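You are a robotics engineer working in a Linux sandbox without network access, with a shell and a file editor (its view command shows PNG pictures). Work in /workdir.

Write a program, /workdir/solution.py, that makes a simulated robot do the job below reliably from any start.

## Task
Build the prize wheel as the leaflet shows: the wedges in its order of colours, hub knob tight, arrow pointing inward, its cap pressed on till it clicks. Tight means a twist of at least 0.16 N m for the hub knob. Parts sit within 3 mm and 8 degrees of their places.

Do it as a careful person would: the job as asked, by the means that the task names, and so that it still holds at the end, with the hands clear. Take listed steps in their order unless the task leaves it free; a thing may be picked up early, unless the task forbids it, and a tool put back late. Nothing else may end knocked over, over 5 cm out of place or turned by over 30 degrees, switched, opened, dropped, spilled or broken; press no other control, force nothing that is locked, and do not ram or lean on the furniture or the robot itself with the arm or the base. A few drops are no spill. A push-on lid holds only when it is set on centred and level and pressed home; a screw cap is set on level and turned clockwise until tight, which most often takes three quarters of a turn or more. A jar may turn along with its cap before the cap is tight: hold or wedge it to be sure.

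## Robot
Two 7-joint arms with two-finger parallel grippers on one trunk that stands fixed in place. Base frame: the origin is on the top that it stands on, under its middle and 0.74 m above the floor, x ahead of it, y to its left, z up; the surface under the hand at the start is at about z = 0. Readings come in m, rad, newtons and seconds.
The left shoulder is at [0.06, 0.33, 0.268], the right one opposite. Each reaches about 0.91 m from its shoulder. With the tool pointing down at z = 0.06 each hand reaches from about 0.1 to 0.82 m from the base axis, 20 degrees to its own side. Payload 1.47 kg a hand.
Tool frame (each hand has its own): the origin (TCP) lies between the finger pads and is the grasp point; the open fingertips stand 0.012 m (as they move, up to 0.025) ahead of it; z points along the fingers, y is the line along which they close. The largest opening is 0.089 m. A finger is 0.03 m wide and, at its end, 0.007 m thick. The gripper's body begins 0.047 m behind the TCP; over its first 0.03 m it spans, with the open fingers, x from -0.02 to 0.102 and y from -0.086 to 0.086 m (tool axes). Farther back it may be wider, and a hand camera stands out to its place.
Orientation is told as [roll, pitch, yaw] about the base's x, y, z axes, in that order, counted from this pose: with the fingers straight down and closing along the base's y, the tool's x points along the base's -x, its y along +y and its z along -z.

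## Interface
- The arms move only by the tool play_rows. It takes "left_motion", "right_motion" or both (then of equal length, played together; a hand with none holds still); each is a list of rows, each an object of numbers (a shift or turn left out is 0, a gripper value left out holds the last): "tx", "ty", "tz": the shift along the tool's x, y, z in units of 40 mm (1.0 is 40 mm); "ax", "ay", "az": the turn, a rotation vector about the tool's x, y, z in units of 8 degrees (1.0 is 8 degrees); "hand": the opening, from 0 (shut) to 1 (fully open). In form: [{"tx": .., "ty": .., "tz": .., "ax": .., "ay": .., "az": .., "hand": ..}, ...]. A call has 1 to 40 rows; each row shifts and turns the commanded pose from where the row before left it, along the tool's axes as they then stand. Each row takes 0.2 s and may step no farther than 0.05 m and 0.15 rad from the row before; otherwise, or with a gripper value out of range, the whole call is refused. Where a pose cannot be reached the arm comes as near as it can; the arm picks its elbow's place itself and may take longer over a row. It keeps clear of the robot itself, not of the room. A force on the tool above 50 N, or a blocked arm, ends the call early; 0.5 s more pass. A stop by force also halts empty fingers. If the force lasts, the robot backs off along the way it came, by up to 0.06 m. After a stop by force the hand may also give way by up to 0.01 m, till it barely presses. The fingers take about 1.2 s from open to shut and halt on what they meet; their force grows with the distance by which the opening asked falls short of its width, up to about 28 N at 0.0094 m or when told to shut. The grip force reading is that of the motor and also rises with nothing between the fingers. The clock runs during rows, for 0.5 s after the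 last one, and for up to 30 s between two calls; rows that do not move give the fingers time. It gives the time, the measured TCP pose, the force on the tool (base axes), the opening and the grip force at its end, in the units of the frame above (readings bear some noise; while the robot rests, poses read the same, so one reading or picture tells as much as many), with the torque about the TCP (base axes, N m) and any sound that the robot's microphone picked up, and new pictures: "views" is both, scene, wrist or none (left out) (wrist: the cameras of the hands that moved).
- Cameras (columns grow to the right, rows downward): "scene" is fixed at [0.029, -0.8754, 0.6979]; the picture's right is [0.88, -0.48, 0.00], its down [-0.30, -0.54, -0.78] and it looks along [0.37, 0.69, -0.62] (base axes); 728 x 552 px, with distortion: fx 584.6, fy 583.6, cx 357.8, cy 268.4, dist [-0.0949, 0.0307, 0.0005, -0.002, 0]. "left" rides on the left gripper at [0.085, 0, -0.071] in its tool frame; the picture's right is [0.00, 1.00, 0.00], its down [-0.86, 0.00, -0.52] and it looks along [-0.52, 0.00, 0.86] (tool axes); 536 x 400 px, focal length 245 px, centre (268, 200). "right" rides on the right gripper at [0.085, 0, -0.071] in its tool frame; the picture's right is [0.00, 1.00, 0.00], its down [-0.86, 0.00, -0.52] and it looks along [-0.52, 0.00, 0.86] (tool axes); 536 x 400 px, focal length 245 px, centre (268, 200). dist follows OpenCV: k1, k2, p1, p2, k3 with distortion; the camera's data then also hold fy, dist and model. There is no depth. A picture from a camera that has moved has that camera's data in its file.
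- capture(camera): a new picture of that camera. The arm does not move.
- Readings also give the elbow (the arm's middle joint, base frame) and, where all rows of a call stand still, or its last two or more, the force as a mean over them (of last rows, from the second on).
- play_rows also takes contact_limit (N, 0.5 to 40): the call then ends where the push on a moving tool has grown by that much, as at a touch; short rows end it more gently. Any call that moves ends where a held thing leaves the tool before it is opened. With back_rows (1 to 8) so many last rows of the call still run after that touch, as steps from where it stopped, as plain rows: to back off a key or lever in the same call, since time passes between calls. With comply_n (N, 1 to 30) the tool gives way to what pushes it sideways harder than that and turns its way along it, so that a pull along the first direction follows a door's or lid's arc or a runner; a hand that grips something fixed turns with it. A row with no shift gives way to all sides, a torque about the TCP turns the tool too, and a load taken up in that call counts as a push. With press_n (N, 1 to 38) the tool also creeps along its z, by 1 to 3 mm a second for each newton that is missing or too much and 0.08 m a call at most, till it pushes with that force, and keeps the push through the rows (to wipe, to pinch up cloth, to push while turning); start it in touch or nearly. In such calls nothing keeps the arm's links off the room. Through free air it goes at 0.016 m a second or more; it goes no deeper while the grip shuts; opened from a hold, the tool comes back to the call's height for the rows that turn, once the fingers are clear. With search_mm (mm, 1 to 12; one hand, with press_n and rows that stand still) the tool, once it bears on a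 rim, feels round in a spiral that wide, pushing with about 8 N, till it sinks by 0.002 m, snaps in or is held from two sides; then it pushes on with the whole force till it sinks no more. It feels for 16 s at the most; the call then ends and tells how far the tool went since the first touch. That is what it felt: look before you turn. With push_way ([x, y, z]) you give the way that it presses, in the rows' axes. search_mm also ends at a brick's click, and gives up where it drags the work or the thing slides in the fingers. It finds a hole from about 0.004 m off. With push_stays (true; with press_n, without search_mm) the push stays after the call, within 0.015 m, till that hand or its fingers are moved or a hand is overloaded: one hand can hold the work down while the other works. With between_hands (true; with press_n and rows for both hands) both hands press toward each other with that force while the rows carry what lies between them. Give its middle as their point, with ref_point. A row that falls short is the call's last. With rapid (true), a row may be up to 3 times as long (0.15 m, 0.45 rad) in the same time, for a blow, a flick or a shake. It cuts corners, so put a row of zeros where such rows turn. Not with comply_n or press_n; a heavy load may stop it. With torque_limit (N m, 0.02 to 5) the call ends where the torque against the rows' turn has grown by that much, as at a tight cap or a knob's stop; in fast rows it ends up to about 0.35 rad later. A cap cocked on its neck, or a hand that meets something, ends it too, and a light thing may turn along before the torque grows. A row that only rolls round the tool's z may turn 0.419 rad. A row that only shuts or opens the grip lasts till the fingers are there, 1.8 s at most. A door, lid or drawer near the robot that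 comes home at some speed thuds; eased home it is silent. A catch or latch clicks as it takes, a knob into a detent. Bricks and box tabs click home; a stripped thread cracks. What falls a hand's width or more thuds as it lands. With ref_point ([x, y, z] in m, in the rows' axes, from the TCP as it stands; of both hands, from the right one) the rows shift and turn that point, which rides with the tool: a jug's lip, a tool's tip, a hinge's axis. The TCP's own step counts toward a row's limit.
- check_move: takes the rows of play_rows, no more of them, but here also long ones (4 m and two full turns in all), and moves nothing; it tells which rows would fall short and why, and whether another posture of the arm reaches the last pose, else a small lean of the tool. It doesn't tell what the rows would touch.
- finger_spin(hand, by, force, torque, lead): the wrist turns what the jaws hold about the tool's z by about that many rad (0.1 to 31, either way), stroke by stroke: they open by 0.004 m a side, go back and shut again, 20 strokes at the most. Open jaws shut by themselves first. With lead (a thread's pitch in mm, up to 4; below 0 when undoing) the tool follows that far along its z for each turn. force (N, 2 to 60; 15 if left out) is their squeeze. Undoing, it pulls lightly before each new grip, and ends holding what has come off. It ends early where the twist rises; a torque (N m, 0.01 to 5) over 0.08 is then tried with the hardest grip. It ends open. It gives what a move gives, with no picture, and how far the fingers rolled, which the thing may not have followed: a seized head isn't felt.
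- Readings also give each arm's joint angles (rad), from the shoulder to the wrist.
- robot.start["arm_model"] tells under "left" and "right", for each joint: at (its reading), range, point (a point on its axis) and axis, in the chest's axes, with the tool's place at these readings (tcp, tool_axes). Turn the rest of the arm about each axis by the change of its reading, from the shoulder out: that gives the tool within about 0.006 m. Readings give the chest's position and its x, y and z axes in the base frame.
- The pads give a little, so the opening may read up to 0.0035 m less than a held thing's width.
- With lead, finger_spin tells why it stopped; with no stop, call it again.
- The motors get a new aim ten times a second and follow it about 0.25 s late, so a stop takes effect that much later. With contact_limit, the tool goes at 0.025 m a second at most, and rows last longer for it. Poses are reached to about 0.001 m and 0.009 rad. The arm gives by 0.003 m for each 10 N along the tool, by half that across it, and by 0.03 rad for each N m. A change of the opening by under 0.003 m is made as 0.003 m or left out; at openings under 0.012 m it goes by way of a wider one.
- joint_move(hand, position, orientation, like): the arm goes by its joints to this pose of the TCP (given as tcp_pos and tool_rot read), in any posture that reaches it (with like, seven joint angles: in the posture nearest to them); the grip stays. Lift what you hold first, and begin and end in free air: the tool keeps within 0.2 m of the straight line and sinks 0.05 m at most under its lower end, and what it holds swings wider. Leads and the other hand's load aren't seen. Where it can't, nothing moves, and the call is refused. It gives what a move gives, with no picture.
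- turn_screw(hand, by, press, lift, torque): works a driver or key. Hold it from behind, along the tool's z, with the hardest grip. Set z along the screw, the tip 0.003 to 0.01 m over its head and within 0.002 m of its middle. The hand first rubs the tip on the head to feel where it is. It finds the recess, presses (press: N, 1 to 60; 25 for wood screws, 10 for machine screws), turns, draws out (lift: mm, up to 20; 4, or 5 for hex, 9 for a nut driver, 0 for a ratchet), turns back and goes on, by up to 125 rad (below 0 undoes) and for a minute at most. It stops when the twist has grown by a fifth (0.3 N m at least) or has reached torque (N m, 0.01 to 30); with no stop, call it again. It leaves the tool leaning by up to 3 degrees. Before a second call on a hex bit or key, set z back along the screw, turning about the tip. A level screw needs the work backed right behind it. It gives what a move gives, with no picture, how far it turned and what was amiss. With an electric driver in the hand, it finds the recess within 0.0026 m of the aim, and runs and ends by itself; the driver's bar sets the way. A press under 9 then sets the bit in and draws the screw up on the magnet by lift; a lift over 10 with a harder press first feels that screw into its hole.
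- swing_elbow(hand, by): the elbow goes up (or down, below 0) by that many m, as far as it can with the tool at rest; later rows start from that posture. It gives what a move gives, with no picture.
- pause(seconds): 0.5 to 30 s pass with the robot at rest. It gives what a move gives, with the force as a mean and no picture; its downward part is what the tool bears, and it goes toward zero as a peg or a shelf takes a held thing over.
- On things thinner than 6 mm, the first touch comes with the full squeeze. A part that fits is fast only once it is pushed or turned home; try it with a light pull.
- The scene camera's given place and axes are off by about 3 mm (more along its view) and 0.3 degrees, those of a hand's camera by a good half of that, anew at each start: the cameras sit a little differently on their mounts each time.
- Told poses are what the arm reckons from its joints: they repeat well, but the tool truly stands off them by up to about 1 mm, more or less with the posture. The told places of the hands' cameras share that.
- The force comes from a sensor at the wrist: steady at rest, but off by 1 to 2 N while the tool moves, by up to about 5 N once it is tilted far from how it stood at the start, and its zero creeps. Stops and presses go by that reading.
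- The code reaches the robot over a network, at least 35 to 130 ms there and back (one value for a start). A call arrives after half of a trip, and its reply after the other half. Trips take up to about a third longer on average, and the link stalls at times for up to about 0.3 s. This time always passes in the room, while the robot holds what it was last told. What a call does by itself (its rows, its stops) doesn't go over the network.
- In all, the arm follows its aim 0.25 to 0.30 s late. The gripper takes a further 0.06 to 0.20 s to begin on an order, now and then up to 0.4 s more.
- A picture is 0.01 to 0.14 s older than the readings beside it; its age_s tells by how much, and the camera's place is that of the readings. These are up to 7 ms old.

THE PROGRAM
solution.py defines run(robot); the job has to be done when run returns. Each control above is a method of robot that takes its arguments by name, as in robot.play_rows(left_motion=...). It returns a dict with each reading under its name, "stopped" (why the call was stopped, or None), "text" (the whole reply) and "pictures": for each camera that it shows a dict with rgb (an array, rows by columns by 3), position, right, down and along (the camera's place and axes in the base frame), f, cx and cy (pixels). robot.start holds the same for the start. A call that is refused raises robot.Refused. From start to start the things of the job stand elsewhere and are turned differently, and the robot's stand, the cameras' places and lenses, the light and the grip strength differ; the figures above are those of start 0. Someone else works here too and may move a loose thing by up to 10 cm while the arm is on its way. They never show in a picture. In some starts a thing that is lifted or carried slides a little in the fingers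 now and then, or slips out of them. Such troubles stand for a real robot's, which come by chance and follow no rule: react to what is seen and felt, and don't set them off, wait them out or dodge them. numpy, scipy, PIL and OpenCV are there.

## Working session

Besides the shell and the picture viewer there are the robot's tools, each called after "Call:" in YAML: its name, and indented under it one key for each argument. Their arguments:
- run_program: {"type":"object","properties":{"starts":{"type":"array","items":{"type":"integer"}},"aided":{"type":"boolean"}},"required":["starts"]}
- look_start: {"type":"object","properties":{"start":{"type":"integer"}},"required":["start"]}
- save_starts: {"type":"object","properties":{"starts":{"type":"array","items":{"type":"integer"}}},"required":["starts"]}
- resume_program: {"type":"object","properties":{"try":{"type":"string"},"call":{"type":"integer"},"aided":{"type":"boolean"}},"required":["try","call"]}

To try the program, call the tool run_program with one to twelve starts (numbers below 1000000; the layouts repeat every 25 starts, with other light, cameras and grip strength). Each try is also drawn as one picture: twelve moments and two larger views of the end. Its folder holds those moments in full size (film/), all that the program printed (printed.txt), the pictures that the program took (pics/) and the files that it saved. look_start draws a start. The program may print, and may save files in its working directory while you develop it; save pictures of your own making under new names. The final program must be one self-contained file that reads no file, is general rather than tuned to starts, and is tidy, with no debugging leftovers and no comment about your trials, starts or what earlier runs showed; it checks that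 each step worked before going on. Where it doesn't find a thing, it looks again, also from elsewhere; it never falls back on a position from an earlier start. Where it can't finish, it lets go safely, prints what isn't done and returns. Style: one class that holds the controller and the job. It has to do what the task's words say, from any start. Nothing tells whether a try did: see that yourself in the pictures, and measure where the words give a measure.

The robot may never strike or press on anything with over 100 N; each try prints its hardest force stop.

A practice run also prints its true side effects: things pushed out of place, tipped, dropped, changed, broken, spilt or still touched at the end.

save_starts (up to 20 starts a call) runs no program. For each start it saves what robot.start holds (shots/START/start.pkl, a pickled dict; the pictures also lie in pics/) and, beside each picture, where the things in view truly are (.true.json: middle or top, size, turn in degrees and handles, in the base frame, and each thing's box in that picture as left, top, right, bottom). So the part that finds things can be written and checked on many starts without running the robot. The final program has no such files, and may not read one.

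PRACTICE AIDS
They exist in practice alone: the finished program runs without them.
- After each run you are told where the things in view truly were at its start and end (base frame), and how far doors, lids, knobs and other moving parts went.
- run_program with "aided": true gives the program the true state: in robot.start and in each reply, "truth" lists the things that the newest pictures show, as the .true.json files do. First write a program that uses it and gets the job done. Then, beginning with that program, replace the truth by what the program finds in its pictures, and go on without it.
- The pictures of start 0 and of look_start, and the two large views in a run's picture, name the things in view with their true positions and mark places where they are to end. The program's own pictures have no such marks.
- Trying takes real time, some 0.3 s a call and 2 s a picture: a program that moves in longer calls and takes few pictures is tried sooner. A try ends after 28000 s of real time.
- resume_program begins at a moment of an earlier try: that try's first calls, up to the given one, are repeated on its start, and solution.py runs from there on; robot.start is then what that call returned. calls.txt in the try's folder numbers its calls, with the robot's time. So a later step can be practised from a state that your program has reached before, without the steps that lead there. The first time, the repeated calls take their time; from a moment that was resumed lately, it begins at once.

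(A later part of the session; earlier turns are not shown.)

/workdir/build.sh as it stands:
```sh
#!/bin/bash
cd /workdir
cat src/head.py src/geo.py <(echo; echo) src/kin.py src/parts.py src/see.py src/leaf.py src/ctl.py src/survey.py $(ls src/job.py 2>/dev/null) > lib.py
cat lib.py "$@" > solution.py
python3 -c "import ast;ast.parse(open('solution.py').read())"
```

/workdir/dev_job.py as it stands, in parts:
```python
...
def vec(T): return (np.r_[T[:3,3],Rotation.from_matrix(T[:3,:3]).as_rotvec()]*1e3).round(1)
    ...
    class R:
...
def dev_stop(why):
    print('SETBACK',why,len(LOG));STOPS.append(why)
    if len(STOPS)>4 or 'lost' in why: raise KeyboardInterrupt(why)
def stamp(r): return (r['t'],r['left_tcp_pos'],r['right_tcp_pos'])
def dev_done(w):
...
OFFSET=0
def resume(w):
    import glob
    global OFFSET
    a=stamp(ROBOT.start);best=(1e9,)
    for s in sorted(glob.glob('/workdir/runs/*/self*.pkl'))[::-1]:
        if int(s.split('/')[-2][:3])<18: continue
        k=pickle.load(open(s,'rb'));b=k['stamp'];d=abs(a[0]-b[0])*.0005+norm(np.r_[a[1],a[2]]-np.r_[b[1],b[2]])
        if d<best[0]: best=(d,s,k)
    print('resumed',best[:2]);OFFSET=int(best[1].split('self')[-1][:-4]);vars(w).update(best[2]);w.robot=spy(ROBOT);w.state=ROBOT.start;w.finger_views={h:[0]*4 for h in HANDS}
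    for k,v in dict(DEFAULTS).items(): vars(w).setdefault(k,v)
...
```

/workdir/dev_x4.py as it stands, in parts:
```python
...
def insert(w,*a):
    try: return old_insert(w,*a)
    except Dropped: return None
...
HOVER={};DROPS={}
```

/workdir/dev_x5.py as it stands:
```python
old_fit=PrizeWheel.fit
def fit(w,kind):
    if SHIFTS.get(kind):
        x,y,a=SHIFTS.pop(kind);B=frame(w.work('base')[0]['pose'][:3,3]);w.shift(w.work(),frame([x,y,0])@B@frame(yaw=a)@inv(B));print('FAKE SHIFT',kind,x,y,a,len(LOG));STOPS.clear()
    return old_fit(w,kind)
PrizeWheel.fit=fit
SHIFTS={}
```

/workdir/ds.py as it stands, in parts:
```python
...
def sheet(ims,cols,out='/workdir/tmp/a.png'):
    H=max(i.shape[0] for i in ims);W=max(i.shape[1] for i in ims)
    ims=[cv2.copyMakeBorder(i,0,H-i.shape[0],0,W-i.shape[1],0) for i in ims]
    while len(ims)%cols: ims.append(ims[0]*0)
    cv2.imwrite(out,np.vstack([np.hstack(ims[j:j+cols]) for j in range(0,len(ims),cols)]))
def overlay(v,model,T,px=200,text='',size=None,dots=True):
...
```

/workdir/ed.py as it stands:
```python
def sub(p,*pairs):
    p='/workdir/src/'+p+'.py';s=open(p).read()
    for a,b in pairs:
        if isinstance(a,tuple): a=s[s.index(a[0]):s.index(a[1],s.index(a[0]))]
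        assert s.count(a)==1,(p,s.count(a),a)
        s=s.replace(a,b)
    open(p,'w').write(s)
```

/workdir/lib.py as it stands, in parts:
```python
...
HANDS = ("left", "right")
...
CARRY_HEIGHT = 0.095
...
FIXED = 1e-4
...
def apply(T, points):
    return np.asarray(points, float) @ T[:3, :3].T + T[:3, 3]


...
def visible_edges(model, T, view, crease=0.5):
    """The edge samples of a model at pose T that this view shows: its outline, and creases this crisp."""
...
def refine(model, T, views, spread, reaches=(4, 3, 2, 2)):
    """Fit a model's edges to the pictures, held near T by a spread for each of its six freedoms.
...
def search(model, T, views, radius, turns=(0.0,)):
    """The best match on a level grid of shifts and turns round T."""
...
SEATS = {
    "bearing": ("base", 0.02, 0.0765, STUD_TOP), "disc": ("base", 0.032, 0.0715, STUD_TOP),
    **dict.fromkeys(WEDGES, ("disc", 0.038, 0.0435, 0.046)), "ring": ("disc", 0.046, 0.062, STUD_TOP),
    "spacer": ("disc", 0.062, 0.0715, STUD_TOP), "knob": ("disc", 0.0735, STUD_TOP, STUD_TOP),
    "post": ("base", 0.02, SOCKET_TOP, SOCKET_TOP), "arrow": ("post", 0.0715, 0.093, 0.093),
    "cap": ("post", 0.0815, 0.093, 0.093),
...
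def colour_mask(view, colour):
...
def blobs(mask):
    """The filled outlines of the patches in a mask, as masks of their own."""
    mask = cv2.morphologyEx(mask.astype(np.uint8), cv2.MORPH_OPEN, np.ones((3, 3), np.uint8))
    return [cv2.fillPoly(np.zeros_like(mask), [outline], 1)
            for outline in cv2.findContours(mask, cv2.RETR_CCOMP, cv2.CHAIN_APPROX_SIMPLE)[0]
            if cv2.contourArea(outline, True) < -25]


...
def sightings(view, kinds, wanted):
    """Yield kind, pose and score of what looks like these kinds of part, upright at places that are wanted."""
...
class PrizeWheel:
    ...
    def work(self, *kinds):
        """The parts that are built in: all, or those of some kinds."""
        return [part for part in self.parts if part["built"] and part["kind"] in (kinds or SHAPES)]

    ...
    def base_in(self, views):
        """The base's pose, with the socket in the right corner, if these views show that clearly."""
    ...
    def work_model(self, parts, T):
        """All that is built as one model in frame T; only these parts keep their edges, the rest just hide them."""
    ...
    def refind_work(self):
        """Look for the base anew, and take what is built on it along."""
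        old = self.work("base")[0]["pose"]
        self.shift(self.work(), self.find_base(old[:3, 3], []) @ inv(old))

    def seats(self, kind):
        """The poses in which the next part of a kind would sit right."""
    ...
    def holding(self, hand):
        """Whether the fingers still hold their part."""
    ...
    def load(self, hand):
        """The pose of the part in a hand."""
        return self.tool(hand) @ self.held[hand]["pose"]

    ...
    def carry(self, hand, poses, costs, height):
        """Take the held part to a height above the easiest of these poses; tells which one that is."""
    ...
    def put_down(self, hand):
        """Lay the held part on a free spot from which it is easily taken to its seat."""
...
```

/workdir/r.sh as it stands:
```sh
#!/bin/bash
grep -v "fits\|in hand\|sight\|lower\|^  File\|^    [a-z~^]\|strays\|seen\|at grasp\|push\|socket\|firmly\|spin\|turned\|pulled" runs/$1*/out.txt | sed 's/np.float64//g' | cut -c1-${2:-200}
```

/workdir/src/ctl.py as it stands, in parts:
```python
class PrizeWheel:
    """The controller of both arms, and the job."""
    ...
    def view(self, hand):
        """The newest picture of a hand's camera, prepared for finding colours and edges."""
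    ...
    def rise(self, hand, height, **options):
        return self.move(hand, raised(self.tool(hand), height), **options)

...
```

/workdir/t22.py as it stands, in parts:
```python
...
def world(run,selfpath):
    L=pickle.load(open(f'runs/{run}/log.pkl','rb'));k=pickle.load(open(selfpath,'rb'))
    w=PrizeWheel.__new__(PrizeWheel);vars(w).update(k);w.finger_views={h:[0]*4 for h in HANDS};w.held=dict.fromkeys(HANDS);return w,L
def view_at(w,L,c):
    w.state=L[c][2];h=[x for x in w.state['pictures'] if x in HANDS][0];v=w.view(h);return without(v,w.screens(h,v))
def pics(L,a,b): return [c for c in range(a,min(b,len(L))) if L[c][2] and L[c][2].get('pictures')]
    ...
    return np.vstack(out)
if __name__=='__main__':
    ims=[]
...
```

```bash
cd /workdir; cat > t27.py <<'E'
from t22 import *
w,L=world('032_start6','runs/032_start6/self400.pkl')
if __name__=='__main__':
    ims=[]
    for c in pics(L,428,460):
        v=view_at(w,L,c);im=v['rgb'][:,:,::-1].copy();im[colour_mask(v,'blue')>0]=(255,0,0);im[v['hidden']>0]//=2
        s=[(round(s,2),T[:2,3].round(3)) for _,T,s in sightings(v,['base'],w.on_table)];print(c,s);cv2.putText(im,str(c),(2,20),0,.7,(0,0,255),2);ims.append(cv2.resize(im,None,fx=.7,fy=.7))
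    sheet(ims,4)
    for c in range(401,430): print(c,L[c][0],L[c][2].get('left_tcp_pos'),L[c][2].get('left_force'),(L[c][2].get('stopped')or'')[:60])
E
python3 t27.py
```

```text
428 [(np.float64(0.55), array([0.411, 0.062]))]
430 []
432 []
434 []
436 []
438 []
440 []
442 []
444 []
446 []
448 [(np.float64(0.38), array([0.428, 0.058]))]
450 []
452 []
401 joint_move [0.6145, 0.5004, 0.3298] [0.1, -0.6, -0.1] 
402 joint_move [0.4856, 0.2544, 0.1519] [0.4, -0.3, 0.0] 
403 check_move None None 
404 play_rows [0.4855, 0.2543, 0.152] [0.3, -0.5, 0.1] 
405 play_rows [0.4815, 0.2544, 0.108] [0.3, -0.5, -0.1] 
406 play_rows [0.4818, 0.2546, 0.0572] [-0.2, -0.8, -0.3] 
407 play_rows [0.4816, 0.2546, 0.0571] [0.2, -0.8, 0.3] 
408 play_rows [0.4816, 0.2546, 0.057] [0.1, -0.5, 0.0] 
409 play_rows [0.4813, 0.2551, 0.1523] [0.4, -0.8, -0.3] 
410 joint_move [0.4814, 0.2545, 0.1518] [0.2, -0.9, -0.4] 
411 joint_move [0.4564, 0.0163, 0.1524] [-0.1, -0.8, -0.5] 
412 check_move None None 
413 play_rows [0.4569, 0.0168, 0.1526] [0.3, -0.8, -0.1] 
414 play_rows [0.4563, 0.0168, 0.1168] [0.1, -0.5, -0.4] 
415 joint_move [0.511, -0.0527, 0.1522] [0.0, -0.6, 0.0] 
416 check_move None None 
417 play_rows [0.5111, -0.0527, 0.1523] [0.0, -0.5, -0.2] 
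418 play_rows [0.5117, -0.0529, 0.1009] [-1.4, 0.9, 7.1] 
419 play_rows [0.5119, -0.0531, 0.1008] [-0.1, -0.2, 1.0] stopped in row 2 (left hand): the force on the tool changed 
420 play_rows [0.5115, -0.0527, 0.1964] [0.2, -0.6, -0.7] 
421 joint_move [0.4118, -0.104, 0.1565] [0.2, -0.7, -0.3] 
422 check_move None None 
423 play_rows [0.4124, -0.1039, 0.1566] [0.3, -0.5, -0.1] 
424 play_rows [0.4109, -0.1035, 0.0973] [0.2, -0.7, -0.1] 
425 play_rows [0.4116, -0.1047, 0.0676] [0.2, -0.5, -0.1] 
426 play_rows [0.4116, -0.1036, 0.0609] [0.2, -0.7, 0.5] stopped in row 7 (left hand): the force on the tool changed 
427 play_rows [0.4116, -0.1036, 0.0608] [0.2, -0.6, 0.0] 
428 play_rows [0.4108, -0.1045, 0.14] [0.2, -0.7, -0.2] 
429 joint_move [0.36, 0.0349, 0.3002] [0.2, -0.7, -0.3] 
```

View /workdir/tmp/a.png

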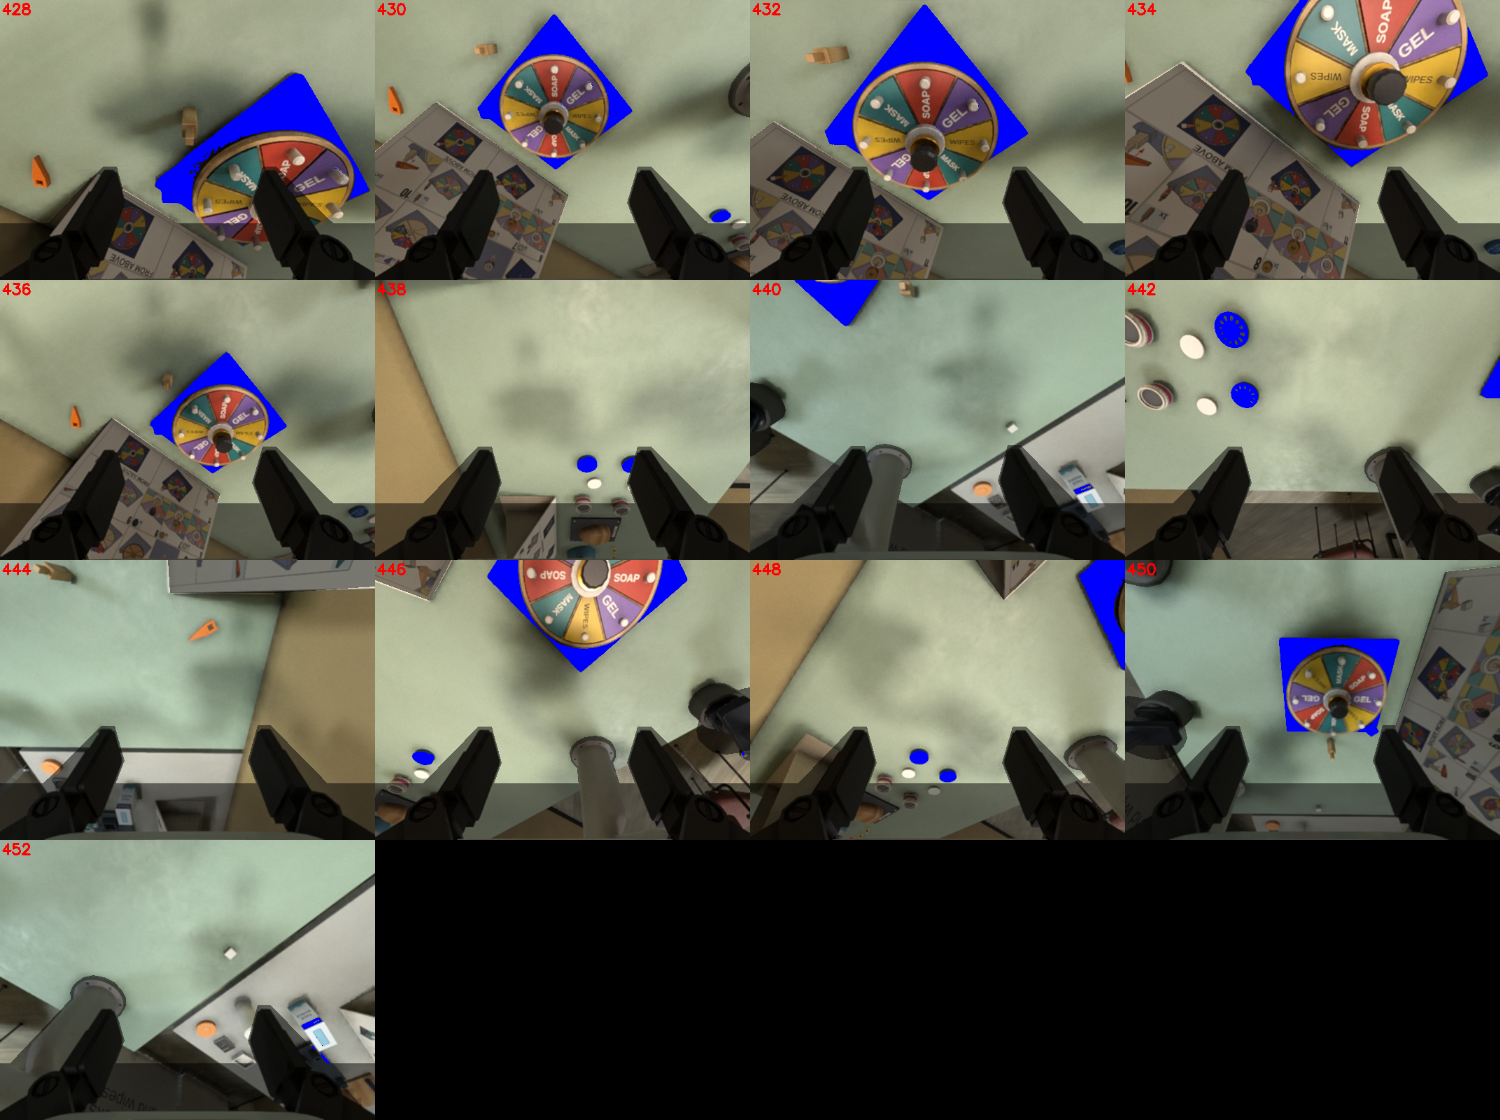

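```bash
cd /workdir; python3 - <<'E'
from ed import sub
sub('see',('''    for blob in [blob for layer in layers for blob in blobs(layer)]:
        if all(''','''    for blob in [blob for layer in layers for blob in blobs(layer)]:
        if colour == "blue":  # The wheel leaves only the rim of the base in view.
            blob = cv2.fillConvexPoly(blob, cv2.convexHull(cv2.findNonZero(blob)), 1) & free
        if all('''))
sub('job',(('''        way = self.carry(hand, self.seats(kind), 0''','''        seat = self.seats(kind)[way if'''),'''        height = max(CARRY_HEIGHT, SEATS[kind][3] + 0.02)
        way = self.carry(hand, self.seats(kind), 0, height)
        self.sounds = ""
        standing = None if way is None else self.insert(hand, way)
        if standing is None:
            if way is not None and self.holding(hand):
                dev_stop("not inserted")  #D
                self.rise(hand, height - self.load(hand)[2, 3], step=0.01)
                self.refind_work()
            if self.holding(hand):
                self.put_down(hand)
            return False
'''))
E
cat > tmp/d.py <<'E'
MAXLOOKS=10
SHIFTS={'post':(-.05,.05,0),'arrow':(-.012,.01,0)};HOVER={'cap':[(0,0,0)]}
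E
./build.sh dev_job.py dev_x4.py dev_x5.py tmp/d.py; python3 t27.py | head -13; python3 - <<'E'
from t27 import *
V=[view_at(w,L,c) for c in pics(L,429,460)]
for n in (1,2,3,4,5): T=w.base_in(V[:n]);print(None if T is None else lib.vec(T))
E
```

```text
428 [(np.float64(0.55), array([0.411, 0.062]))]
430 [(np.float64(0.34), array([0.405, 0.055]))]
432 [(np.float64(0.3), array([0.406, 0.055]))]
434 []
436 [(np.float64(0.3), array([0.406, 0.054]))]
438 []
440 []
442 []
444 []
446 []
448 []
450 [(np.float64(0.31), array([0.406, 0.065]))]
452 []
socket votes [0.18, 0.15, 0.24, 0.82]
[  406.4    57.1    -0.1    -0.      0.  -1532.7]
socket votes [0.13, 0.22, 0.18, 0.95]
[  409.2    60.5    -0.6    -0.      0.  -1563.9]
socket votes [0.13, 0.2, 0.18, 0.95]
[  409.7    60.7    -1.1    -0.      0.  -1569.3]
socket votes [0.21, 0.21, 0.18, 0.95]
[  409.7    60.7    -1.2    -0.      0.  -1569.6]
socket votes [0.21, 0.21, 0.18, 0.95]
[  409.7    60.7    -1.2    -0.      0.  -1569.6]
```

```bash
cd /workdir; python3 - <<'E'
from ed import sub
sub('job',('''        T = refine(model[:1], T, views, [0.005''','''        T = search(model[:1], T, views, 0.012, np.linspace(-0.1, 0.1, 11))
        T = refine(model[:1], T, views, [0.005'''))
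E
./build.sh dev_job.py dev_x4.py dev_x5.py tmp/d.py;  python3 - <<'E'
from t27 import *
V=[view_at(w,L,c) for c in pics(L,428,460)]
for v in V: T=w.base_in([v]);print(None if T is None else lib.vec(T))
E
```

```text
socket votes [0.0, 0.12, 0.04, 0.82]
[  410.6    61.8    -0.2    -0.      0.  -1571.9]
socket votes [0.08, 0.2, 0.16, 0.8]
[  409.7    60.6    -0.5    -0.     -0.  -1569.4]
socket votes [0.1, 0.17, 0.18, 0.95]
[  409.9    61.     -0.6    -0.     -0.  -1569.6]
None
socket votes [0.18, 0.19, 0.11, 0.74]
[  410.2    62.1    -0.1    -0.      0.  -1571.6]
None
None
None
None
None
None
socket votes [0.1, 0.15, 0.66, 0.04]
[  411.9    57.2    -0.3    -0.      0.  -1567. ]
None
```

Call:
resume_program:
  try: "022_start52"
  call: 288
  aided: true

```text
start 52: the program ran to its end; ended at 660 s after 50 calls; force stops 0; side effects: none; picture: runs/033_start52/film.png
truly, at the start (base frame, m): wheel base middle [0.418, -0.027, 0.042], turned -96.0 degrees; thrust bearing middle [0.184, -0.386, 0.006], turned -11.0 degrees; wheel disc middle [0.41, -0.314, 0.015], turned -87.0 degrees; teal wedge middle [0.352, 0.258, 0.013], turned -112.0 degrees; yellow wedge middle [0.215, 0.418, 0.013], turned -164.0 degrees; purple wedge middle [0.562, 0.26, 0.013], turned 96.0 degrees; red wedge middle [0.239, 0.216, 0.013], turned -87.0 degrees; teal wedge middle [0.587, 0.423, 0.013], turned -52.0 degrees; yellow wedge middle [0.192, -0.082, 0.013], turned -175.0 degrees; purple wedge middle [0.161, 0.106, 0.013], turned -174.0 degrees; red wedge middle [0.327, 0.474, 0.013], turned 178.0 degrees; keeper ring middle [0.147, -0.483, 0.006], turned -155.0 degrees; brass spacer middle [0.427, -0.5, 0.005], turned -30.0 degrees; pointer post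 middle [0.514, 0.139, 0.037], turned -93.0 degrees; pointer arrow middle [0.244, -0.56, 0.005], turned 130.0 degrees; hub knob middle [0.2, -0.21, 0.014], turned 82.0 degrees
truly, at the end (base frame, m): wheel base middle [0.418, -0.028, 0.042], turned -96.0 degrees; wheel disc middle [0.418, -0.028, 0.047], turned -51.0 degrees; teal wedge middle [0.424, 0.033, 0.051], turned 84.0 degrees; yellow wedge middle [0.38, 0.02, 0.051], turned 128.0 degrees; purple wedge middle [0.478, -0.034, 0.051], turned -6.0 degrees; red wedge middle [0.371, -0.066, 0.051], turned -141.0 degrees; teal wedge middle [0.411, -0.088, 0.051], turned -96.0 degrees; yellow wedge middle [0.456, -0.075, 0.051], turned -51.0 degrees; purple wedge middle [0.357, -0.02, 0.051], turned 174.0 degrees; red wedge middle [0.465, 0.01, 0.051], turned 39.0 degrees; keeper ring middle [0.419, -0.028, 0.052], turned -116.0 degrees; brass spacer middle [0.418, -0.028, 0.067], turned 76.0 degrees; pointer post middle [0.506, -0.138, 0.057], turned -142.0 degrees; pointer arrow middle [0.244, -0.56, 0.005], turned 130.0 degrees; hub knob middle [0.418, -0.028, 0.087], turned 106.0 degrees; pointer cap middle [0.696, -0.394, 0.008], turned -54.0 degrees
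resumed (np.float64(0.00028284271247460134), '/workdir/runs/022_start52/self288.pkl')
wall 180 cpu 6 built 15 ause Can't get local object 'PrizeWheel.build.<locals>.<lambda>'. Not fitted: arrow, cap.
```

```bash
cd /workdir; ./r.sh 033 170; tail -22 src/job.py
```

```text
FAKE SHIFT post -0.05 0.05 0 1
t=590.6 c1 post left 0.08 direct lean 0.0 yaw -1.57
SETBACK not inserted 14
   put down [  405.8  -250.6    -0.4    -0.1    -0.8 -1571.7] [  405.5  -250.8     0.     -0.     -0.  -1570.8] 24
t=625.6 c26 post left 0.01 direct lean 0.0 yaw -1.57
   shows post 0.88 0.82 [-0.1  0.1  0.4 -0.   0.   0.8] 117
Traceback (most recent call last):
AttributeError: Can't get local object 'PrizeWheel.build.<locals>.<lambda>'
Stopped, because Can't get local object 'PrizeWheel.build.<locals>.<lambda>'. Not fitted: arrow, cap.
            if self.holding(hand) and stuck:
                self.release(hand)
                self.withdraw(hand)
            elif self.holding(hand):
                self.put_down(hand)

    def build(self):
        """Do the job; where it cannot be finished, stand clear and tell what is not done."""
        try:
            if self.parts and self.state["t"] > 1: self.take_stock = lambda: 0  #D
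            self.take_stock()
            for kind in self.wanted():
                self.fit(kind)
            print("The prize wheel is built.")
        except Exception as trouble:
            traceback.print_exc(file=sys.stdout)  #D
            print(f"Stopped, because {trouble}. Not fitted: {', '.join(self.wanted())}.")
        self.stand_clear()


def run(robot):
    PrizeWheel(robot).build()
```

```bash
cd /workdir; python3 - <<'E'
from ed import sub
sub('job',('''            if self.parts and self.state["t"] > 1: self.take_stock = lambda: 0  #D
''',''))
s=open('dev_job.py').read()
s=s.replace("def resume(w):\n","def resume(w):\n    PrizeWheel.take_stock=lambda s:0\n")
open('dev_job.py','w').write(s)
E
cat > tmp/d.py <<'E'
MAXLOOKS=10
SHIFTS={'arrow':(-.012,.01,0)};HOVER={'cap':[(0,0,0)]}
E
./build.sh dev_job.py dev_x4.py dev_x5.py tmp/d.py
```

```text
(no output)
```

Call:
resume_program:
  try: "022_start52"
  call: 308
  aided: true

```text
start 52: the program crashed; ended at 620 s after 0 calls; force stops 0; side effects: none; picture: runs/034_start52/film.png
truly, at the start (base frame, m): wheel base middle [0.418, -0.027, 0.042], turned -96.0 degrees; thrust bearing middle [0.184, -0.386, 0.006], turned -11.0 degrees; wheel disc middle [0.41, -0.314, 0.015], turned -87.0 degrees; teal wedge middle [0.352, 0.258, 0.013], turned -112.0 degrees; yellow wedge middle [0.215, 0.418, 0.013], turned -164.0 degrees; purple wedge middle [0.562, 0.26, 0.013], turned 96.0 degrees; red wedge middle [0.239, 0.216, 0.013], turned -87.0 degrees; teal wedge middle [0.587, 0.423, 0.013], turned -52.0 degrees; yellow wedge middle [0.192, -0.082, 0.013], turned -175.0 degrees; purple wedge middle [0.161, 0.106, 0.013], turned -174.0 degrees; red wedge middle [0.327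, 0.474, 0.013], turned 178.0 degrees; keeper ring middle [0.147, -0.483, 0.006], turned -155.0 degrees; brass spacer middle [0.427, -0.5, 0.005], turned -30.0 degrees; pointer post middle [0.514, 0.139, 0.037], turned -93.0 degrees; pointer arrow middle [0.244, -0.56, 0.005], turned 130.0 degrees; hub knob middle [0.2, -0.21, 0.014], turned 82.0 degrees
truly, at the end (base frame, m): wheel base middle [0.418, -0.028, 0.042], turned -96.0 degrees; wheel disc middle [0.418, -0.028, 0.047], turned -51.0 degrees; teal wedge middle [0.424, 0.033, 0.051], turned 84.0 degrees; yellow wedge middle [0.38, 0.02, 0.051], turned 128.0 degrees; purple wedge middle [0.478, -0.034, 0.051], turned -6.0 degrees; red wedge middle [0.371, -0.066, 0.051], turned -141.0 degrees; teal wedge middle [0.411, -0.088, 0.051], turned -96.0 degrees; yellow wedge middle [0.456, -0.075, 0.051], turned -51.0 degrees; purple wedge middle [0.357, -0.02, 0.051], turned 174.0 degrees; red wedge middle [0.465, 0.01, 0.051], turned 39.0 degrees; keeper ring middle [0.419, -0.028, 0.052], turned -116.0 degrees; brass spacer middle [0.418, -0.028, 0.067], turned 76.0 degrees; pointer post middle [0.506, -0.138, 0.057], turned -141.0 degrees; pointer arrow middle [0.244, -0.56, 0.005], turned 130.0 degrees; hub knob middle [0.418, -0.028, 0.087], turned 106.0 degrees; pointer cap middle [0.696, -0.394, 0.008], turned -54.0 degrees
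Traceback (most recent call last):
  File "solution.py", line 1929, in run
    LOG.append(('start',{},robot.start));fresh=robot.start['t']<1;w=PrizeWheel(spy(robot)) if fresh else PrizeWheel.__new__(PrizeWheel);fresh or resume(w);t0=time.time();out=sys.stdout;sys.stdout=open('out.txt','w')
                                                                                                                                                 ~~~~~~^^^
  File "solution.py", line 1919, in resume
    k=pickle.load(open(s,'rb'));b=k['stamp'];d=abs(a[0]-b[0])*.0005+norm(np.r_[a[1],a[2]]-np.r_[b[1],b[2]])
EOFError: Ran out of input
```

```bash
cd /workdir; find runs -name 'self*.pkl' -size -1k -print -delete; find runs/033* -name 'self*.pkl' -print -delete
```

```text
runs/033_start52/self337.pkl
```

Call:
resume_program:
  try: "022_start52"
  call: 308
  aided: true

```text
start 52: the program ran to its end; ended at 840 s after 134 calls; force stops 0; side effects: none; picture: runs/035_start52/film.png
truly, at the start (base frame, m): wheel base middle [0.418, -0.027, 0.042], turned -96.0 degrees; thrust bearing middle [0.184, -0.386, 0.006], turned -11.0 degrees; wheel disc middle [0.41, -0.314, 0.015], turned -87.0 degrees; teal wedge middle [0.352, 0.258, 0.013], turned -112.0 degrees; yellow wedge middle [0.215, 0.418, 0.013], turned -164.0 degrees; purple wedge middle [0.562, 0.26, 0.013], turned 96.0 degrees; red wedge middle [0.239, 0.216, 0.013], turned -87.0 degrees; teal wedge middle [0.587, 0.423, 0.013], turned -52.0 degrees; yellow wedge middle [0.192, -0.082, 0.013], turned -175.0 degrees; purple wedge middle [0.161, 0.106, 0.013], turned -174.0 degrees; red wedge middle [0.327, 0.474, 0.013], turned 178.0 degrees; keeper ring middle [0.147, -0.483, 0.006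], turned -155.0 degrees; brass spacer middle [0.427, -0.5, 0.005], turned -30.0 degrees; pointer post middle [0.514, 0.139, 0.037], turned -93.0 degrees; pointer arrow middle [0.244, -0.56, 0.005], turned 130.0 degrees; hub knob middle [0.2, -0.21, 0.014], turned 82.0 degrees
truly, at the end (base frame, m): wheel base middle [0.418, -0.028, 0.042], turned -96.0 degrees; wheel disc middle [0.418, -0.028, 0.047], turned -51.0 degrees; teal wedge middle [0.424, 0.033, 0.051], turned 84.0 degrees; yellow wedge middle [0.38, 0.02, 0.051], turned 128.0 degrees; purple wedge middle [0.478, -0.034, 0.051], turned -6.0 degrees; red wedge middle [0.371, -0.066, 0.051], turned -141.0 degrees; teal wedge middle [0.411, -0.088, 0.051], turned -96.0 degrees; yellow wedge middle [0.456, -0.075, 0.051], turned -51.0 degrees; purple wedge middle [0.357, -0.02, 0.051], turned 174.0 degrees; red wedge middle [0.465, 0.01, 0.051], turned 39.0 degrees; keeper ring middle [0.419, -0.028, 0.052], turned -116.0 degrees; brass spacer middle [0.418, -0.028, 0.067], turned 76.0 degrees; pointer post middle [0.506, -0.137, 0.057], turned -141.0 degrees; pointer arrow middle [0.493, -0.121, 0.076], turned -52.0 degrees; hub knob middle [0.418, -0.028, 0.087], turned 106.0 degrees; pointer cap middle [0.504, -0.136, 0.091], turned -52.0 degrees
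resumed (np.float64(0.00042426406871192107), '/workdir/runs/022_start52/self308.pkl')
wall 579 cpu 34 built 17
```

```bash
cd /workdir; grep -v "fits\|^  File\|^    [a-z~^]\|seen\|at grasp" runs/035*/out.txt | sed 's/np.float64//g' | cut -c1-170
```

```text
FAKE SHIFT arrow -0.012 0.01 0 1
t=620.0 c1 arrow right 0.44 direct lean 0.0 yaw -3.14
   in hand 0.65 [ 0.3  0.2  0.   0.   0.2 -1.7] 0.02 
   sight disc 0.25 [ 2.8 -2.   0.5 -0.3  0.1  2.4] 32.1
SETBACK not inserted 12
socket votes [0.18, 0.11, 0.0, 0.08]
socket votes [0.13, 0.11, 0.71, 0.14]
   in hand 0.69 [ -0.2   0.3   0.    0.1   0.3 -11.7] 0.02 
   put down [ 355.4 -250.4    0.6   -4.6    7.4 2361.8] [ 355.5 -250.7    0.     0.     0.  2356.2] 23
t=658.3 c25 arrow right 0.38 direct lean 0.0 yaw -3.14
   in hand 0.72 [ 0.3 -0.4 -0.   0.4  0.1 -5.6] 0.02 
   sight disc 0.88 [ 0.4  0.5  0.6 -0.1  0.4  7.7] 32.0
   socket 0.8 [ 0.4 -0.9  0.1 -0.  -0.  -0.7] 161
   in hand 0.66 [-0.   0.3 -0.   0.3  0.1 -8.4] 0.02 
   lower 0 [-0.5 -0.7  0.9 -0.3  0.2 -6.3] [-0.5, -0.4, 0.4] [0.07, -0.05, 0.0] stopped in row 1
   shows arrow 0.93 0.91 [-0.1  0.3  0.1  0.   0.   7.5] 132
t=679.9 c40 cap right 1.93 direct lean 0.0 yaw 1.57
   in hand 0.5 [-0.  -0.   0.  -0.  -0.  -2.7] 0.02 
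   sight disc 0.87 [-1.2 -0.1 -0.   0.   0.   0.1] 31.9
   socket 0.71 [ 0.3 -0.7  0.   0.   0.  -1.6] 124
   in hand 0.5 [-0.  0.  0. -0.  0.  1.] 0.02 
FORCED DROP at hover cap (0, 0, 0) 62
   LOST cap [ 503.5 -136.9  184.1 1367.1 2826.6    5.7] 
   looked for cap 69 [] [[0.501, -0.135]]
   strays 72 1
   strays 74 1
   strays 76 2
      any 9.7/0.95/3 9.2/0.92/4 9.0/0.90/5 8.8/0.89/5 7.1/0.66/176 5.8/0.65/69 5.2/0.56/171 5.0/0.64/64 4.6/0.61/54 4.5/0.60/26
   examined cap 0.95 [ 505.5 -138.2   84.3  -18.4   52.5  672.3] 3
t=734.2 c77 rescue right 0.13 0.02 [-7.  0. 32.] [-0.055  0.    -0.999] [ 0.  0. -1.] 0.0
   put down [ 405.5 -250.9    1.    -4.     1.6    4.5] [ 405.5 -250.8   -0.4    0.     0.     0. ] 90
   looked for cap 93 [] [[0.407, -0.25]]
   strays 95 2
   strays 97 2
   strays 99 1
      any 7.8/0.81/1 5.2/0.61/66 5.0/0.57/75 4.9/0.59/65 4.9/0.59/65 4.7/0.55/76 4.1/0.52/76 3.9/0.56/53 3.7/0.50/77 3.6/0.54/70
   examined cap 0.81 [ 404.8 -250.6    0.1   11.5   24.1 1551.2] 1
t=784.2 c100 cap left 0.85 direct lean 0.0 yaw 0.0
   in hand 0.5 [-0.6  0.  -0.  -0.1 -0.   6.1] 0.02 
   sight disc 0.77 [ 0.7 -1.7  0.2 -0.1 -0.1 -6.5] 32.1
   socket 0.58 [0.3 0.  0.1 0.  0.  4.7] 166
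   in hand 0.56 [-1.   0.  -0.1  0.  -0.1 -5.8] 0.02 
   lower 0 [-0.8  0.2  2.5  1.  -0.1  4.6] [-0.4, -0.4, 0.8] [0.03, -0.07, 0.01] stopped in row 1
   in hand 0.56 [ 0.1  0.   0.  -0.  -0.   0.6] 0.02 
   firmly [-2.  -0.4  2.   2.   6.9  6.2] [-1.1, 0.1, 7.4] 
   push [ 1.4 -0.6  2.8] -1.0 [-1.2, 0.5, 5.9] 0.0  
   push [ 1.1 -0.7  2.4] -1.0 [-1.2, 0.7, 12.1] 0.0  
   push [ 1.  -1.3  2.2] -1.0 [-1.4, 0.8, 16.0] 0.0  
   push [ 0.9 -0.8  1. ] -1.0 [-2.3, 1.8, 21.5] 0.0   snap
   shows cap 0.76 0.61 [ 2.4 -0.3  0.8  0.   0.   0.3] 78
The prize wheel is built.
```

```bash
cd /workdir; cat runs/035*/printed.txt | cut -c1-300 | tail -5; python3 - <<'E'
import pickle,numpy as np
L=pickle.load(open('runs/035_start52/log.pkl','rb'))
last=None
for c,(n,k,r) in enumerate(L):
    if r and r.get('truth'):
        t=r['truth']
        if c in(0,) or c>len(L)-6: print(c,[x for x in t if 'pointer' in str(x) or 'base' in str(x)])
E
grep -H "shows cap\|shows arrow\|shows post" runs/0[23]*/out.txt | cut -c1-120
```

```text
resumed (np.float64(0.00042426406871192107), '/workdir/runs/022_start52/self308.pkl')
wall 579 cpu 34 built 17 
0 [{'name': 'wheel base', 'centre': [0.418, -0.028, 0.042], 'size': [0.24, 0.24, 0.083], 'yaw': -96.0, 'tilt': 0, 'foot_top_z': [0.0, 0.083]}, {'name': 'pointer post', 'centre': [0.506, -0.138, 0.057], 'size': [0.016, 0.016, 0.073], 'yaw': -141.0, 'tilt': 0, 'foot_top_z': [0.02, 0.093]}, {'name': 'pointer arrow', 'centre': [0.244, -0.56, 0.005], 'size': [0.06, 0.02, 0.01], 'yaw': 130.0, 'tilt': 0, 'foot_top_z': [0.0, 0.01]}, {'name': 'pointer cap', 'centre': [0.696, -0.394, 0.008], 'size': [0.02, 0.02, 0.016], 'yaw': -54.0, 'tilt': 0, 'foot_top_z': [0.0, 0.017]}]
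130 [{'name': 'wheel base', 'centre': [0.418, -0.028, 0.042], 'size': [0.24, 0.24, 0.083], 'yaw': -96.0, 'tilt': 0, 'foot_top_z': [0.0, 0.083]}, {'name': 'pointer post', 'centre': [0.507, -0.139, 0.056], 'size': [0.016, 0.016, 0.073], 'yaw': -141.0, 'tilt': 1, 'foot_top_z': [0.02, 0.093]}, {'name': 'pointer arrow', 'centre': [0.495, -0.123, 0.076], 'size': [0.06, 0.02, 0.01], 'yaw': -51.0, 'tilt': 4, 'foot_top_z': [0.069, 0.083]}, {'name': 'pointer cap', 'centre': [0.508, -0.139, 0.091], 'size': [0.02, 0.02, 0.016], 'yaw': -51.0, 'tilt': 0, 'foot_top_z': [0.083, 0.1]}]
131 [{'name': 'wheel base', 'centre': [0.418, -0.028, 0.042], 'size': [0.24, 0.24, 0.083], 'yaw': -96.0, 'tilt': 0, 'foot_top_z': [0.0, 0.083]}, {'name': 'pointer post', 'centre': [0.507, -0.139, 0.056], 'size': [0.016, 0.016, 0.073], 'yaw': -141.0, 'tilt': 1, 'foot_top_z': [0.02, 0.093]}, {'name': 'pointer arrow', 'centre': [0.495, -0.123, 0.076], 'size': [0.06, 0.02, 0.01], 'yaw': -52.0, 'tilt': 4, 'foot_top_z': [0.069, 0.083]}, {'name': 'pointer cap', 'centre': [0.508, -0.14, 0.091], 'size': [0.02, 0.02, 0.016], 'yaw': -52.0, 'tilt': 0, 'foot_top_z': [0.083, 0.099]}]
132 [{'name': 'wheel base', 'centre': [0.418, -0.028, 0.042], 'size': [0.24, 0.24, 0.083], 'yaw': -96.0, 'tilt': 0, 'foot_top_z': [0.0, 0.083]}, {'name': 'pointer post', 'centre': [0.507, -0.139, 0.056], 'size': [0.016, 0.016, 0.073], 'yaw': -141.0, 'tilt': 1, 'foot_top_z': [0.019, 0.093]}, {'name': 'pointer arrow', 'centre': [0.495, -0.124, 0.077], 'size': [0.06, 0.02, 0.01], 'yaw': -51.0, 'tilt': 0, 'foot_top_z': [0.072, 0.082]}, {'name': 'pointer cap', 'centre': [0.507, -0.139, 0.09], 'size': [0.02, 0.02, 0.016], 'yaw': -51.0, 'tilt': 1, 'foot_top_z': [0.082, 0.099]}]
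133 [{'name': 'wheel base', 'centre': [0.418, -0.028, 0.042], 'size': [0.24, 0.24, 0.083], 'yaw': -96.0, 'tilt': 0, 'foot_top_z': [0.0, 0.083]}, {'name': 'pointer post', 'centre': [0.506, -0.137, 0.057], 'size': [0.016, 0.016, 0.073], 'yaw': -141.0, 'tilt': 3, 'foot_top_z': [0.02, 0.094]}, {'name': 'pointer arrow', 'centre': [0.493, -0.121, 0.076], 'size': [0.06, 0.02, 0.01], 'yaw': -52.0, 'tilt': 4, 'foot_top_z': [0.069, 0.083]}, {'name': 'pointer cap', 'centre': [0.504, -0.136, 0.091], 'size': [0.02, 0.02, 0.016], 'yaw': -52.0, 'tilt': 3, 'foot_top_z': [0.082, 0.1]}]
134 [{'name': 'wheel base', 'centre': [0.418, -0.028, 0.042], 'size': [0.24, 0.24, 0.083], 'yaw': -96.0, 'tilt': 0, 'foot_top_z': [0.0, 0.083]}, {'name': 'pointer post', 'centre': [0.506, -0.137, 0.057], 'size': [0.016, 0.016, 0.073], 'yaw': -141.0, 'tilt': 3, 'foot_top_z': [0.02, 0.094]}, {'name': 'pointer arrow', 'centre': [0.493, -0.121, 0.076], 'size': [0.06, 0.02, 0.01], 'yaw': -52.0, 'tilt': 4, 'foot_top_z': [0.069, 0.083]}, {'name': 'pointer cap', 'centre': [0.504, -0.136, 0.091], 'size': [0.02, 0.02, 0.016], 'yaw': -52.0, 'tilt': 3, 'foot_top_z': [0.082, 0.1]}]
runs/022_start52/out.txt:   shows post 0.85 0.82 [ 0.5  0.1  0.1 -0.   0.   2. ] 117
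runs/022_start52/out.txt:   shows arrow 0.88 0.89 [-0.   0.4  0.   0.   0.  -3.4] 132
runs/022_start52/out.txt:   shows cap 1.0 0.94 [ 0.3 -1.   0.3 -0.  -0.  -3.4] 78
runs/022_start54/out.txt:   shows post 0.94 0.78 [ 0.3  0.3 -0.1  0.   0.   2. ] 117
runs/022_start54/out.txt:   shows arrow 0.94 0.91 [-0.1 -0.4  0.2  0.   0.  -4.7] 132
runs/022_start54/out.txt:   shows cap 0.82 0.91 [-1.1 -0.5  0.4 -0.   0.   0.8] 78
runs/022_start59/out.txt:   shows post 0.88 0.84 [-0.4  0.6 -0.2 -0.  -0.   1.2] 117
runs/022_start59/out.txt:   shows arrow 0.89 0.97 [-0.2 -0.9  0.5  0.   0.   1.6] 132
runs/022_start59/out.txt:   shows cap 0.82 0.53 [-1.2 -0.3  0.2  0.   0.  -1.4] 78
runs/022_start61/out.txt:   shows post 0.91 0.85 [-0.3  0.   0.4  0.   0.   0.7] 117
runs/022_start61/out.txt:   shows arrow 1.0 0.67 [-0.3  0.4 -0.1 -0.  -0.   5.7] 82
runs/022_start61/out.txt:   shows cap 0.87 0.72 [ 0.4 -1.5  0.6 -0.   0.   0.3] 78
runs/022_start62/out.txt:   shows post 0.93 0.81 [-0.7 -0.   0.3  0.  -0.   0.7] 117
runs/022_start62/out.txt:   shows arrow 0.68 0.89 [ 1.1 -0.1  0.3  0.   0.   4.5] 96
runs/022_start62/out.txt:   shows cap 0.81 0.63 [-0.1 -0.7  0.3  0.  -0.   2.4] 78
runs/022_start63/out.txt:   shows post 0.91 0.79 [-0.2  0.5  0.1 -0.  -0.   0.5] 117
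runs/022_start63/out.txt:   shows arrow 0.86 0.9 [ 3.1 -0.1 -0.1  0.   0.  -1.2] 132
runs/022_start63/out.txt:   shows cap 0.74 0.92 [-2.3 -0.5  0.8  0.  -0.  -0. ] 78
runs/022_start65/out.txt:   shows post 0.87 0.82 [-0.1  0.7  0.2 -0.  -0.   0.7] 117
runs/022_start65/out.txt:   shows arrow 0.94 0.9 [-0.1 -0.5  0.3  0.   0.   3.2] 132
runs/022_start65/out.txt:   shows cap 0.81 0.66 [-0.3 -1.   0.4 -0.   0.   1.4] 78
runs/022_start66/out.txt:   shows post 0.93 0.82 [-0.1 -0.   0.3  0.  -0.  -0.4] 117
runs/022_start66/out.txt:   shows arrow 0.78 0.88 [ 1.4 -0.6 -0.3  0.   0.   3.6] 96
runs/022_start66/out.txt:   shows cap 0.82 0.67 [-0.5 -0.3  0.4  0.  -0.  -0.1] 78
runs/022_start68/out.txt:   shows post 0.84 0.76 [ 0.6 -0.4  0.   0.   0.  -0.7] 117
runs/022_start68/out.txt:   shows arrow 0.51 0.95 [ 0.   1.7 -0.  -0.   0.   0.7] 96
runs/022_start68/out.txt:   shows cap 0.82 0.03 [ 1.7  0.3 -0.3 -0.  -0.   1.6] 78
runs/022_start70/out.txt:   shows post 0.97 0.85 [ 0.3 -0.2  0.8 -0.   0.   0.9] 117
runs/022_start70/out.txt:   shows arrow 0.45 0.92 [2.1 0.  0.  0.  0.  0.8] 96
runs/022_start70/out.txt:   shows cap 0.65 0.61 [-0.5 -0.3  0.3  0.  -0.  -1.6] 78
runs/026_start67/out.txt:   shows post 0.85 0.82 [-0.4 -0.3  0.5  0.  -0.   0.6] 117
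runs/026_start67/out.txt:   shows arrow 0.73 0.86 [ 0.2 -0.8  0.1  0.   0.  -1.3] 96
runs/026_start67/out.txt:   shows cap 0.82 0.64 [-0.8  0.2  0.3 -0.  -0.   0.8] 78
runs/027_start52/out.txt:   shows post 0.96 0.78 [ 0.1  0.2 -0.2 -0.  -0.  -0.5] 117
runs/027_start52/out.txt:   shows arrow 0.64 0.88 [-0.1 -0.3 -0.1  0.   0.   5.3] 96
runs/027_start52/out.txt:   shows cap 0.9 0.94 [-1.  -0.2  0.2 -0.   0.   0.1] 78
runs/033_start52/out.txt:   shows post 0.88 0.82 [-0.1  0.1  0.4 -0.   0.   0.8] 117
runs/035_start52/out.txt:   shows arrow 0.93 0.91 [-0.1  0.3  0.1  0.   0.   7.5] 132
runs/035_start52/out.txt:   shows cap 0.76 0.61 [ 2.4 -0.3  0.8  0.   0.   0.3] 78
```

```bash
cd /workdir; cat > t28.py <<'E'
import pickle,numpy as np,glob,sys
for f in sorted(glob.glob('runs/%s*/log.pkl'%(sys.argv[1] if len(sys.argv)>1 else ''))):
    try: L=pickle.load(open(f,'rb'))
    except Exception as e: continue
    seq=[];B=None
    for c,x in enumerate(L):
        r=x[2] if isinstance(x,tuple) else None
        if not r or not r.get('truth'): continue
        t={y['name']:y for y in r['truth']};B=t.get('wheel base',B)
        p=t.get('pointer post')
        if p and B and .054<p['centre'][2]<.059:
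            a=np.radians(B['yaw']);R=np.array([[np.cos(a),-np.sin(a)],[np.sin(a),np.cos(a)]]);s=B['centre'][:2]+R@[.1,.1]
            if np.linalg.norm(s-p['centre'][:2])>.01: continue
            ar,cp=t.get('pointer arrow'),t.get('pointer cap')
            on=lambda q:q and q['centre'][2]<.094 and q['centre'][2]>.07 and np.linalg.norm(s-q['centre'][:2])<.03
            e=(p['tilt'],ar['tilt'] if on(ar) else None,round(1e3*np.linalg.norm(s-cp['centre'][:2]),1) if on(cp) else None)
            if not seq or seq[-1][1]!=e: seq.append((c,e))
    if seq: print(f.split('/')[1],len(L),' '.join(f'{c}:{e[0]}/{e[1]}/{e[2]}'.replace('None','-') for c,e in seq))
E
python3 t28.py
```

```text
008_start3 403 349:0/-/- 350:1/-/- 352:0/-/- 354:2/-/- 355:0/-/- 378:0/0/- 379:0/7/- 397:0/5/- 398:7/4/- 399:3/4/-
031_start0 715 669:0/-/-
033_start52 51 47:0/-/-
035_start52 135 0:0/-/- 37:0/0/- 38:0/7/- 62:0/6/1.0 82:0/5/1.0 83:0/7/- 120:0/5/1.0 121:1/5/1.1 122:0/6/1.1 129:1/5/1.5 130:1/4/1.5 131:1/4/2.3 132:1/0/1.1 133:3/4/3.6
```

```bash
cd /workdir; cat > t29.py <<'E'
from t22 import *
import glob
def lean(w,view):
    socket=w.seats('post')[0];cap=w.work('cap')[0];out=[]
    for parts,T in((w.work('base'),socket),([cap],cap['pose'])):
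        model=[(e[norm(e[:,:2],axis=1)<.02],c) for e,c in w.work_model(parts,T)]
        F,s=refine(model,search(model,T,[view],.004),[view],[.002,.002,FIXED,FIXED,FIXED,.01],(2,2))
        out.append((F[:3,3],s,len(visible_edges(model,F,view)),overlay(view,model,F,200)))
    return ((out[1][0]-out[0][0])@socket[:3,:3]*1e3)[:2].round(1),((out[0][0]-socket[:3,3])@socket[:3,:3]*1e3)[:2].round(1),[(round(o[1],2),o[2]) for o in out],[o[3] for o in out]
ims=[]
for d in sorted(glob.glob('runs/02[267]*')+glob.glob('runs/035*')):
    S=sorted(glob.glob(d+'/self*.pkl'),key=lambda s:int(s.split('self')[-1][:-4]))
    if not S: continue
    w,L=world(d[5:],S[-1])
    if len(w.work())<17: continue
    c=pics(L,0,9999)[-1];w.state=L[c][2];h=[x for x in w.state['pictures'] if x in HANDS][0];v=w.view(h)
    a,b,s,im=lean(w,v);ims+=im;print(d,h,a,b,s,'eye',(apply(inv(w.seats('post')[0]),v['pose'][:3,3])*1e3).round())
sheet(ims,8)
E
python3 t29.py
```

```text
runs/022_start52 right [ 3.4 -2.7] [-4.3  2.4] [(np.float64(0.39), 36), (np.float64(0.82), 78)] eye [ 84.   3. 208.]
runs/022_start54 right [-0.1 -0.3] [-1.1 -0.1] [(np.float64(0.53), 36), (np.float64(0.81), 78)] eye [ 84.   4. 198.]
runs/022_start59 right [-1.3 -0.4] [0.  0.1] [(np.float64(0.78), 37), (np.float64(0.82), 78)] eye [ 86.   3. 201.]
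runs/022_start61 right [-0.6 -0.2] [-0.7 -0.2] [(np.float64(0.83), 35), (np.float64(0.78), 78)] eye [ 84.  -0. 205.]
runs/022_start62 right [-4.3  4.1] [ 3.8 -4. ] [(np.float64(0.25), 44), (np.float64(0.81), 78)] eye [-82.   0. 204.]
runs/022_start63 right [-4.8 -4.4] [2.  3.7] [(np.float64(0.4), 36), (np.float64(0.76), 78)] eye [ 90.   3. 204.]
runs/022_start65 right [-0.2 -0.5] [ 0.2 -0.6] [(np.float64(0.74), 44), (np.float64(0.81), 78)] eye [-81.   2. 204.]
runs/022_start66 right [-0.2 -0.1] [-0.1 -0.2] [(np.float64(0.59), 44), (np.float64(0.81), 78)] eye [-83.  -0. 205.]
runs/022_start68 right [ 2.9 -4.5] [-4.2  4.2] [(np.float64(0.38), 38), (np.float64(0.95), 78)] eye [ 89.  -2. 204.]
runs/022_start70 left [1.4 0.1] [-0.2 -0.5] [(np.float64(0.66), 44), (np.float64(0.64), 78)] eye [-86.  -1. 208.]
runs/027_start52 right [ 3.3 -2.9] [-4.2  2.8] [(np.float64(0.39), 36), (np.float64(0.82), 78)] eye [ 84.   3. 208.]
runs/035_start52 left [6.9 3.8] [-4. -4.] [(np.float64(0.48), 42), (np.float64(0.65), 78)] eye [-81.  -1. 197.]
```

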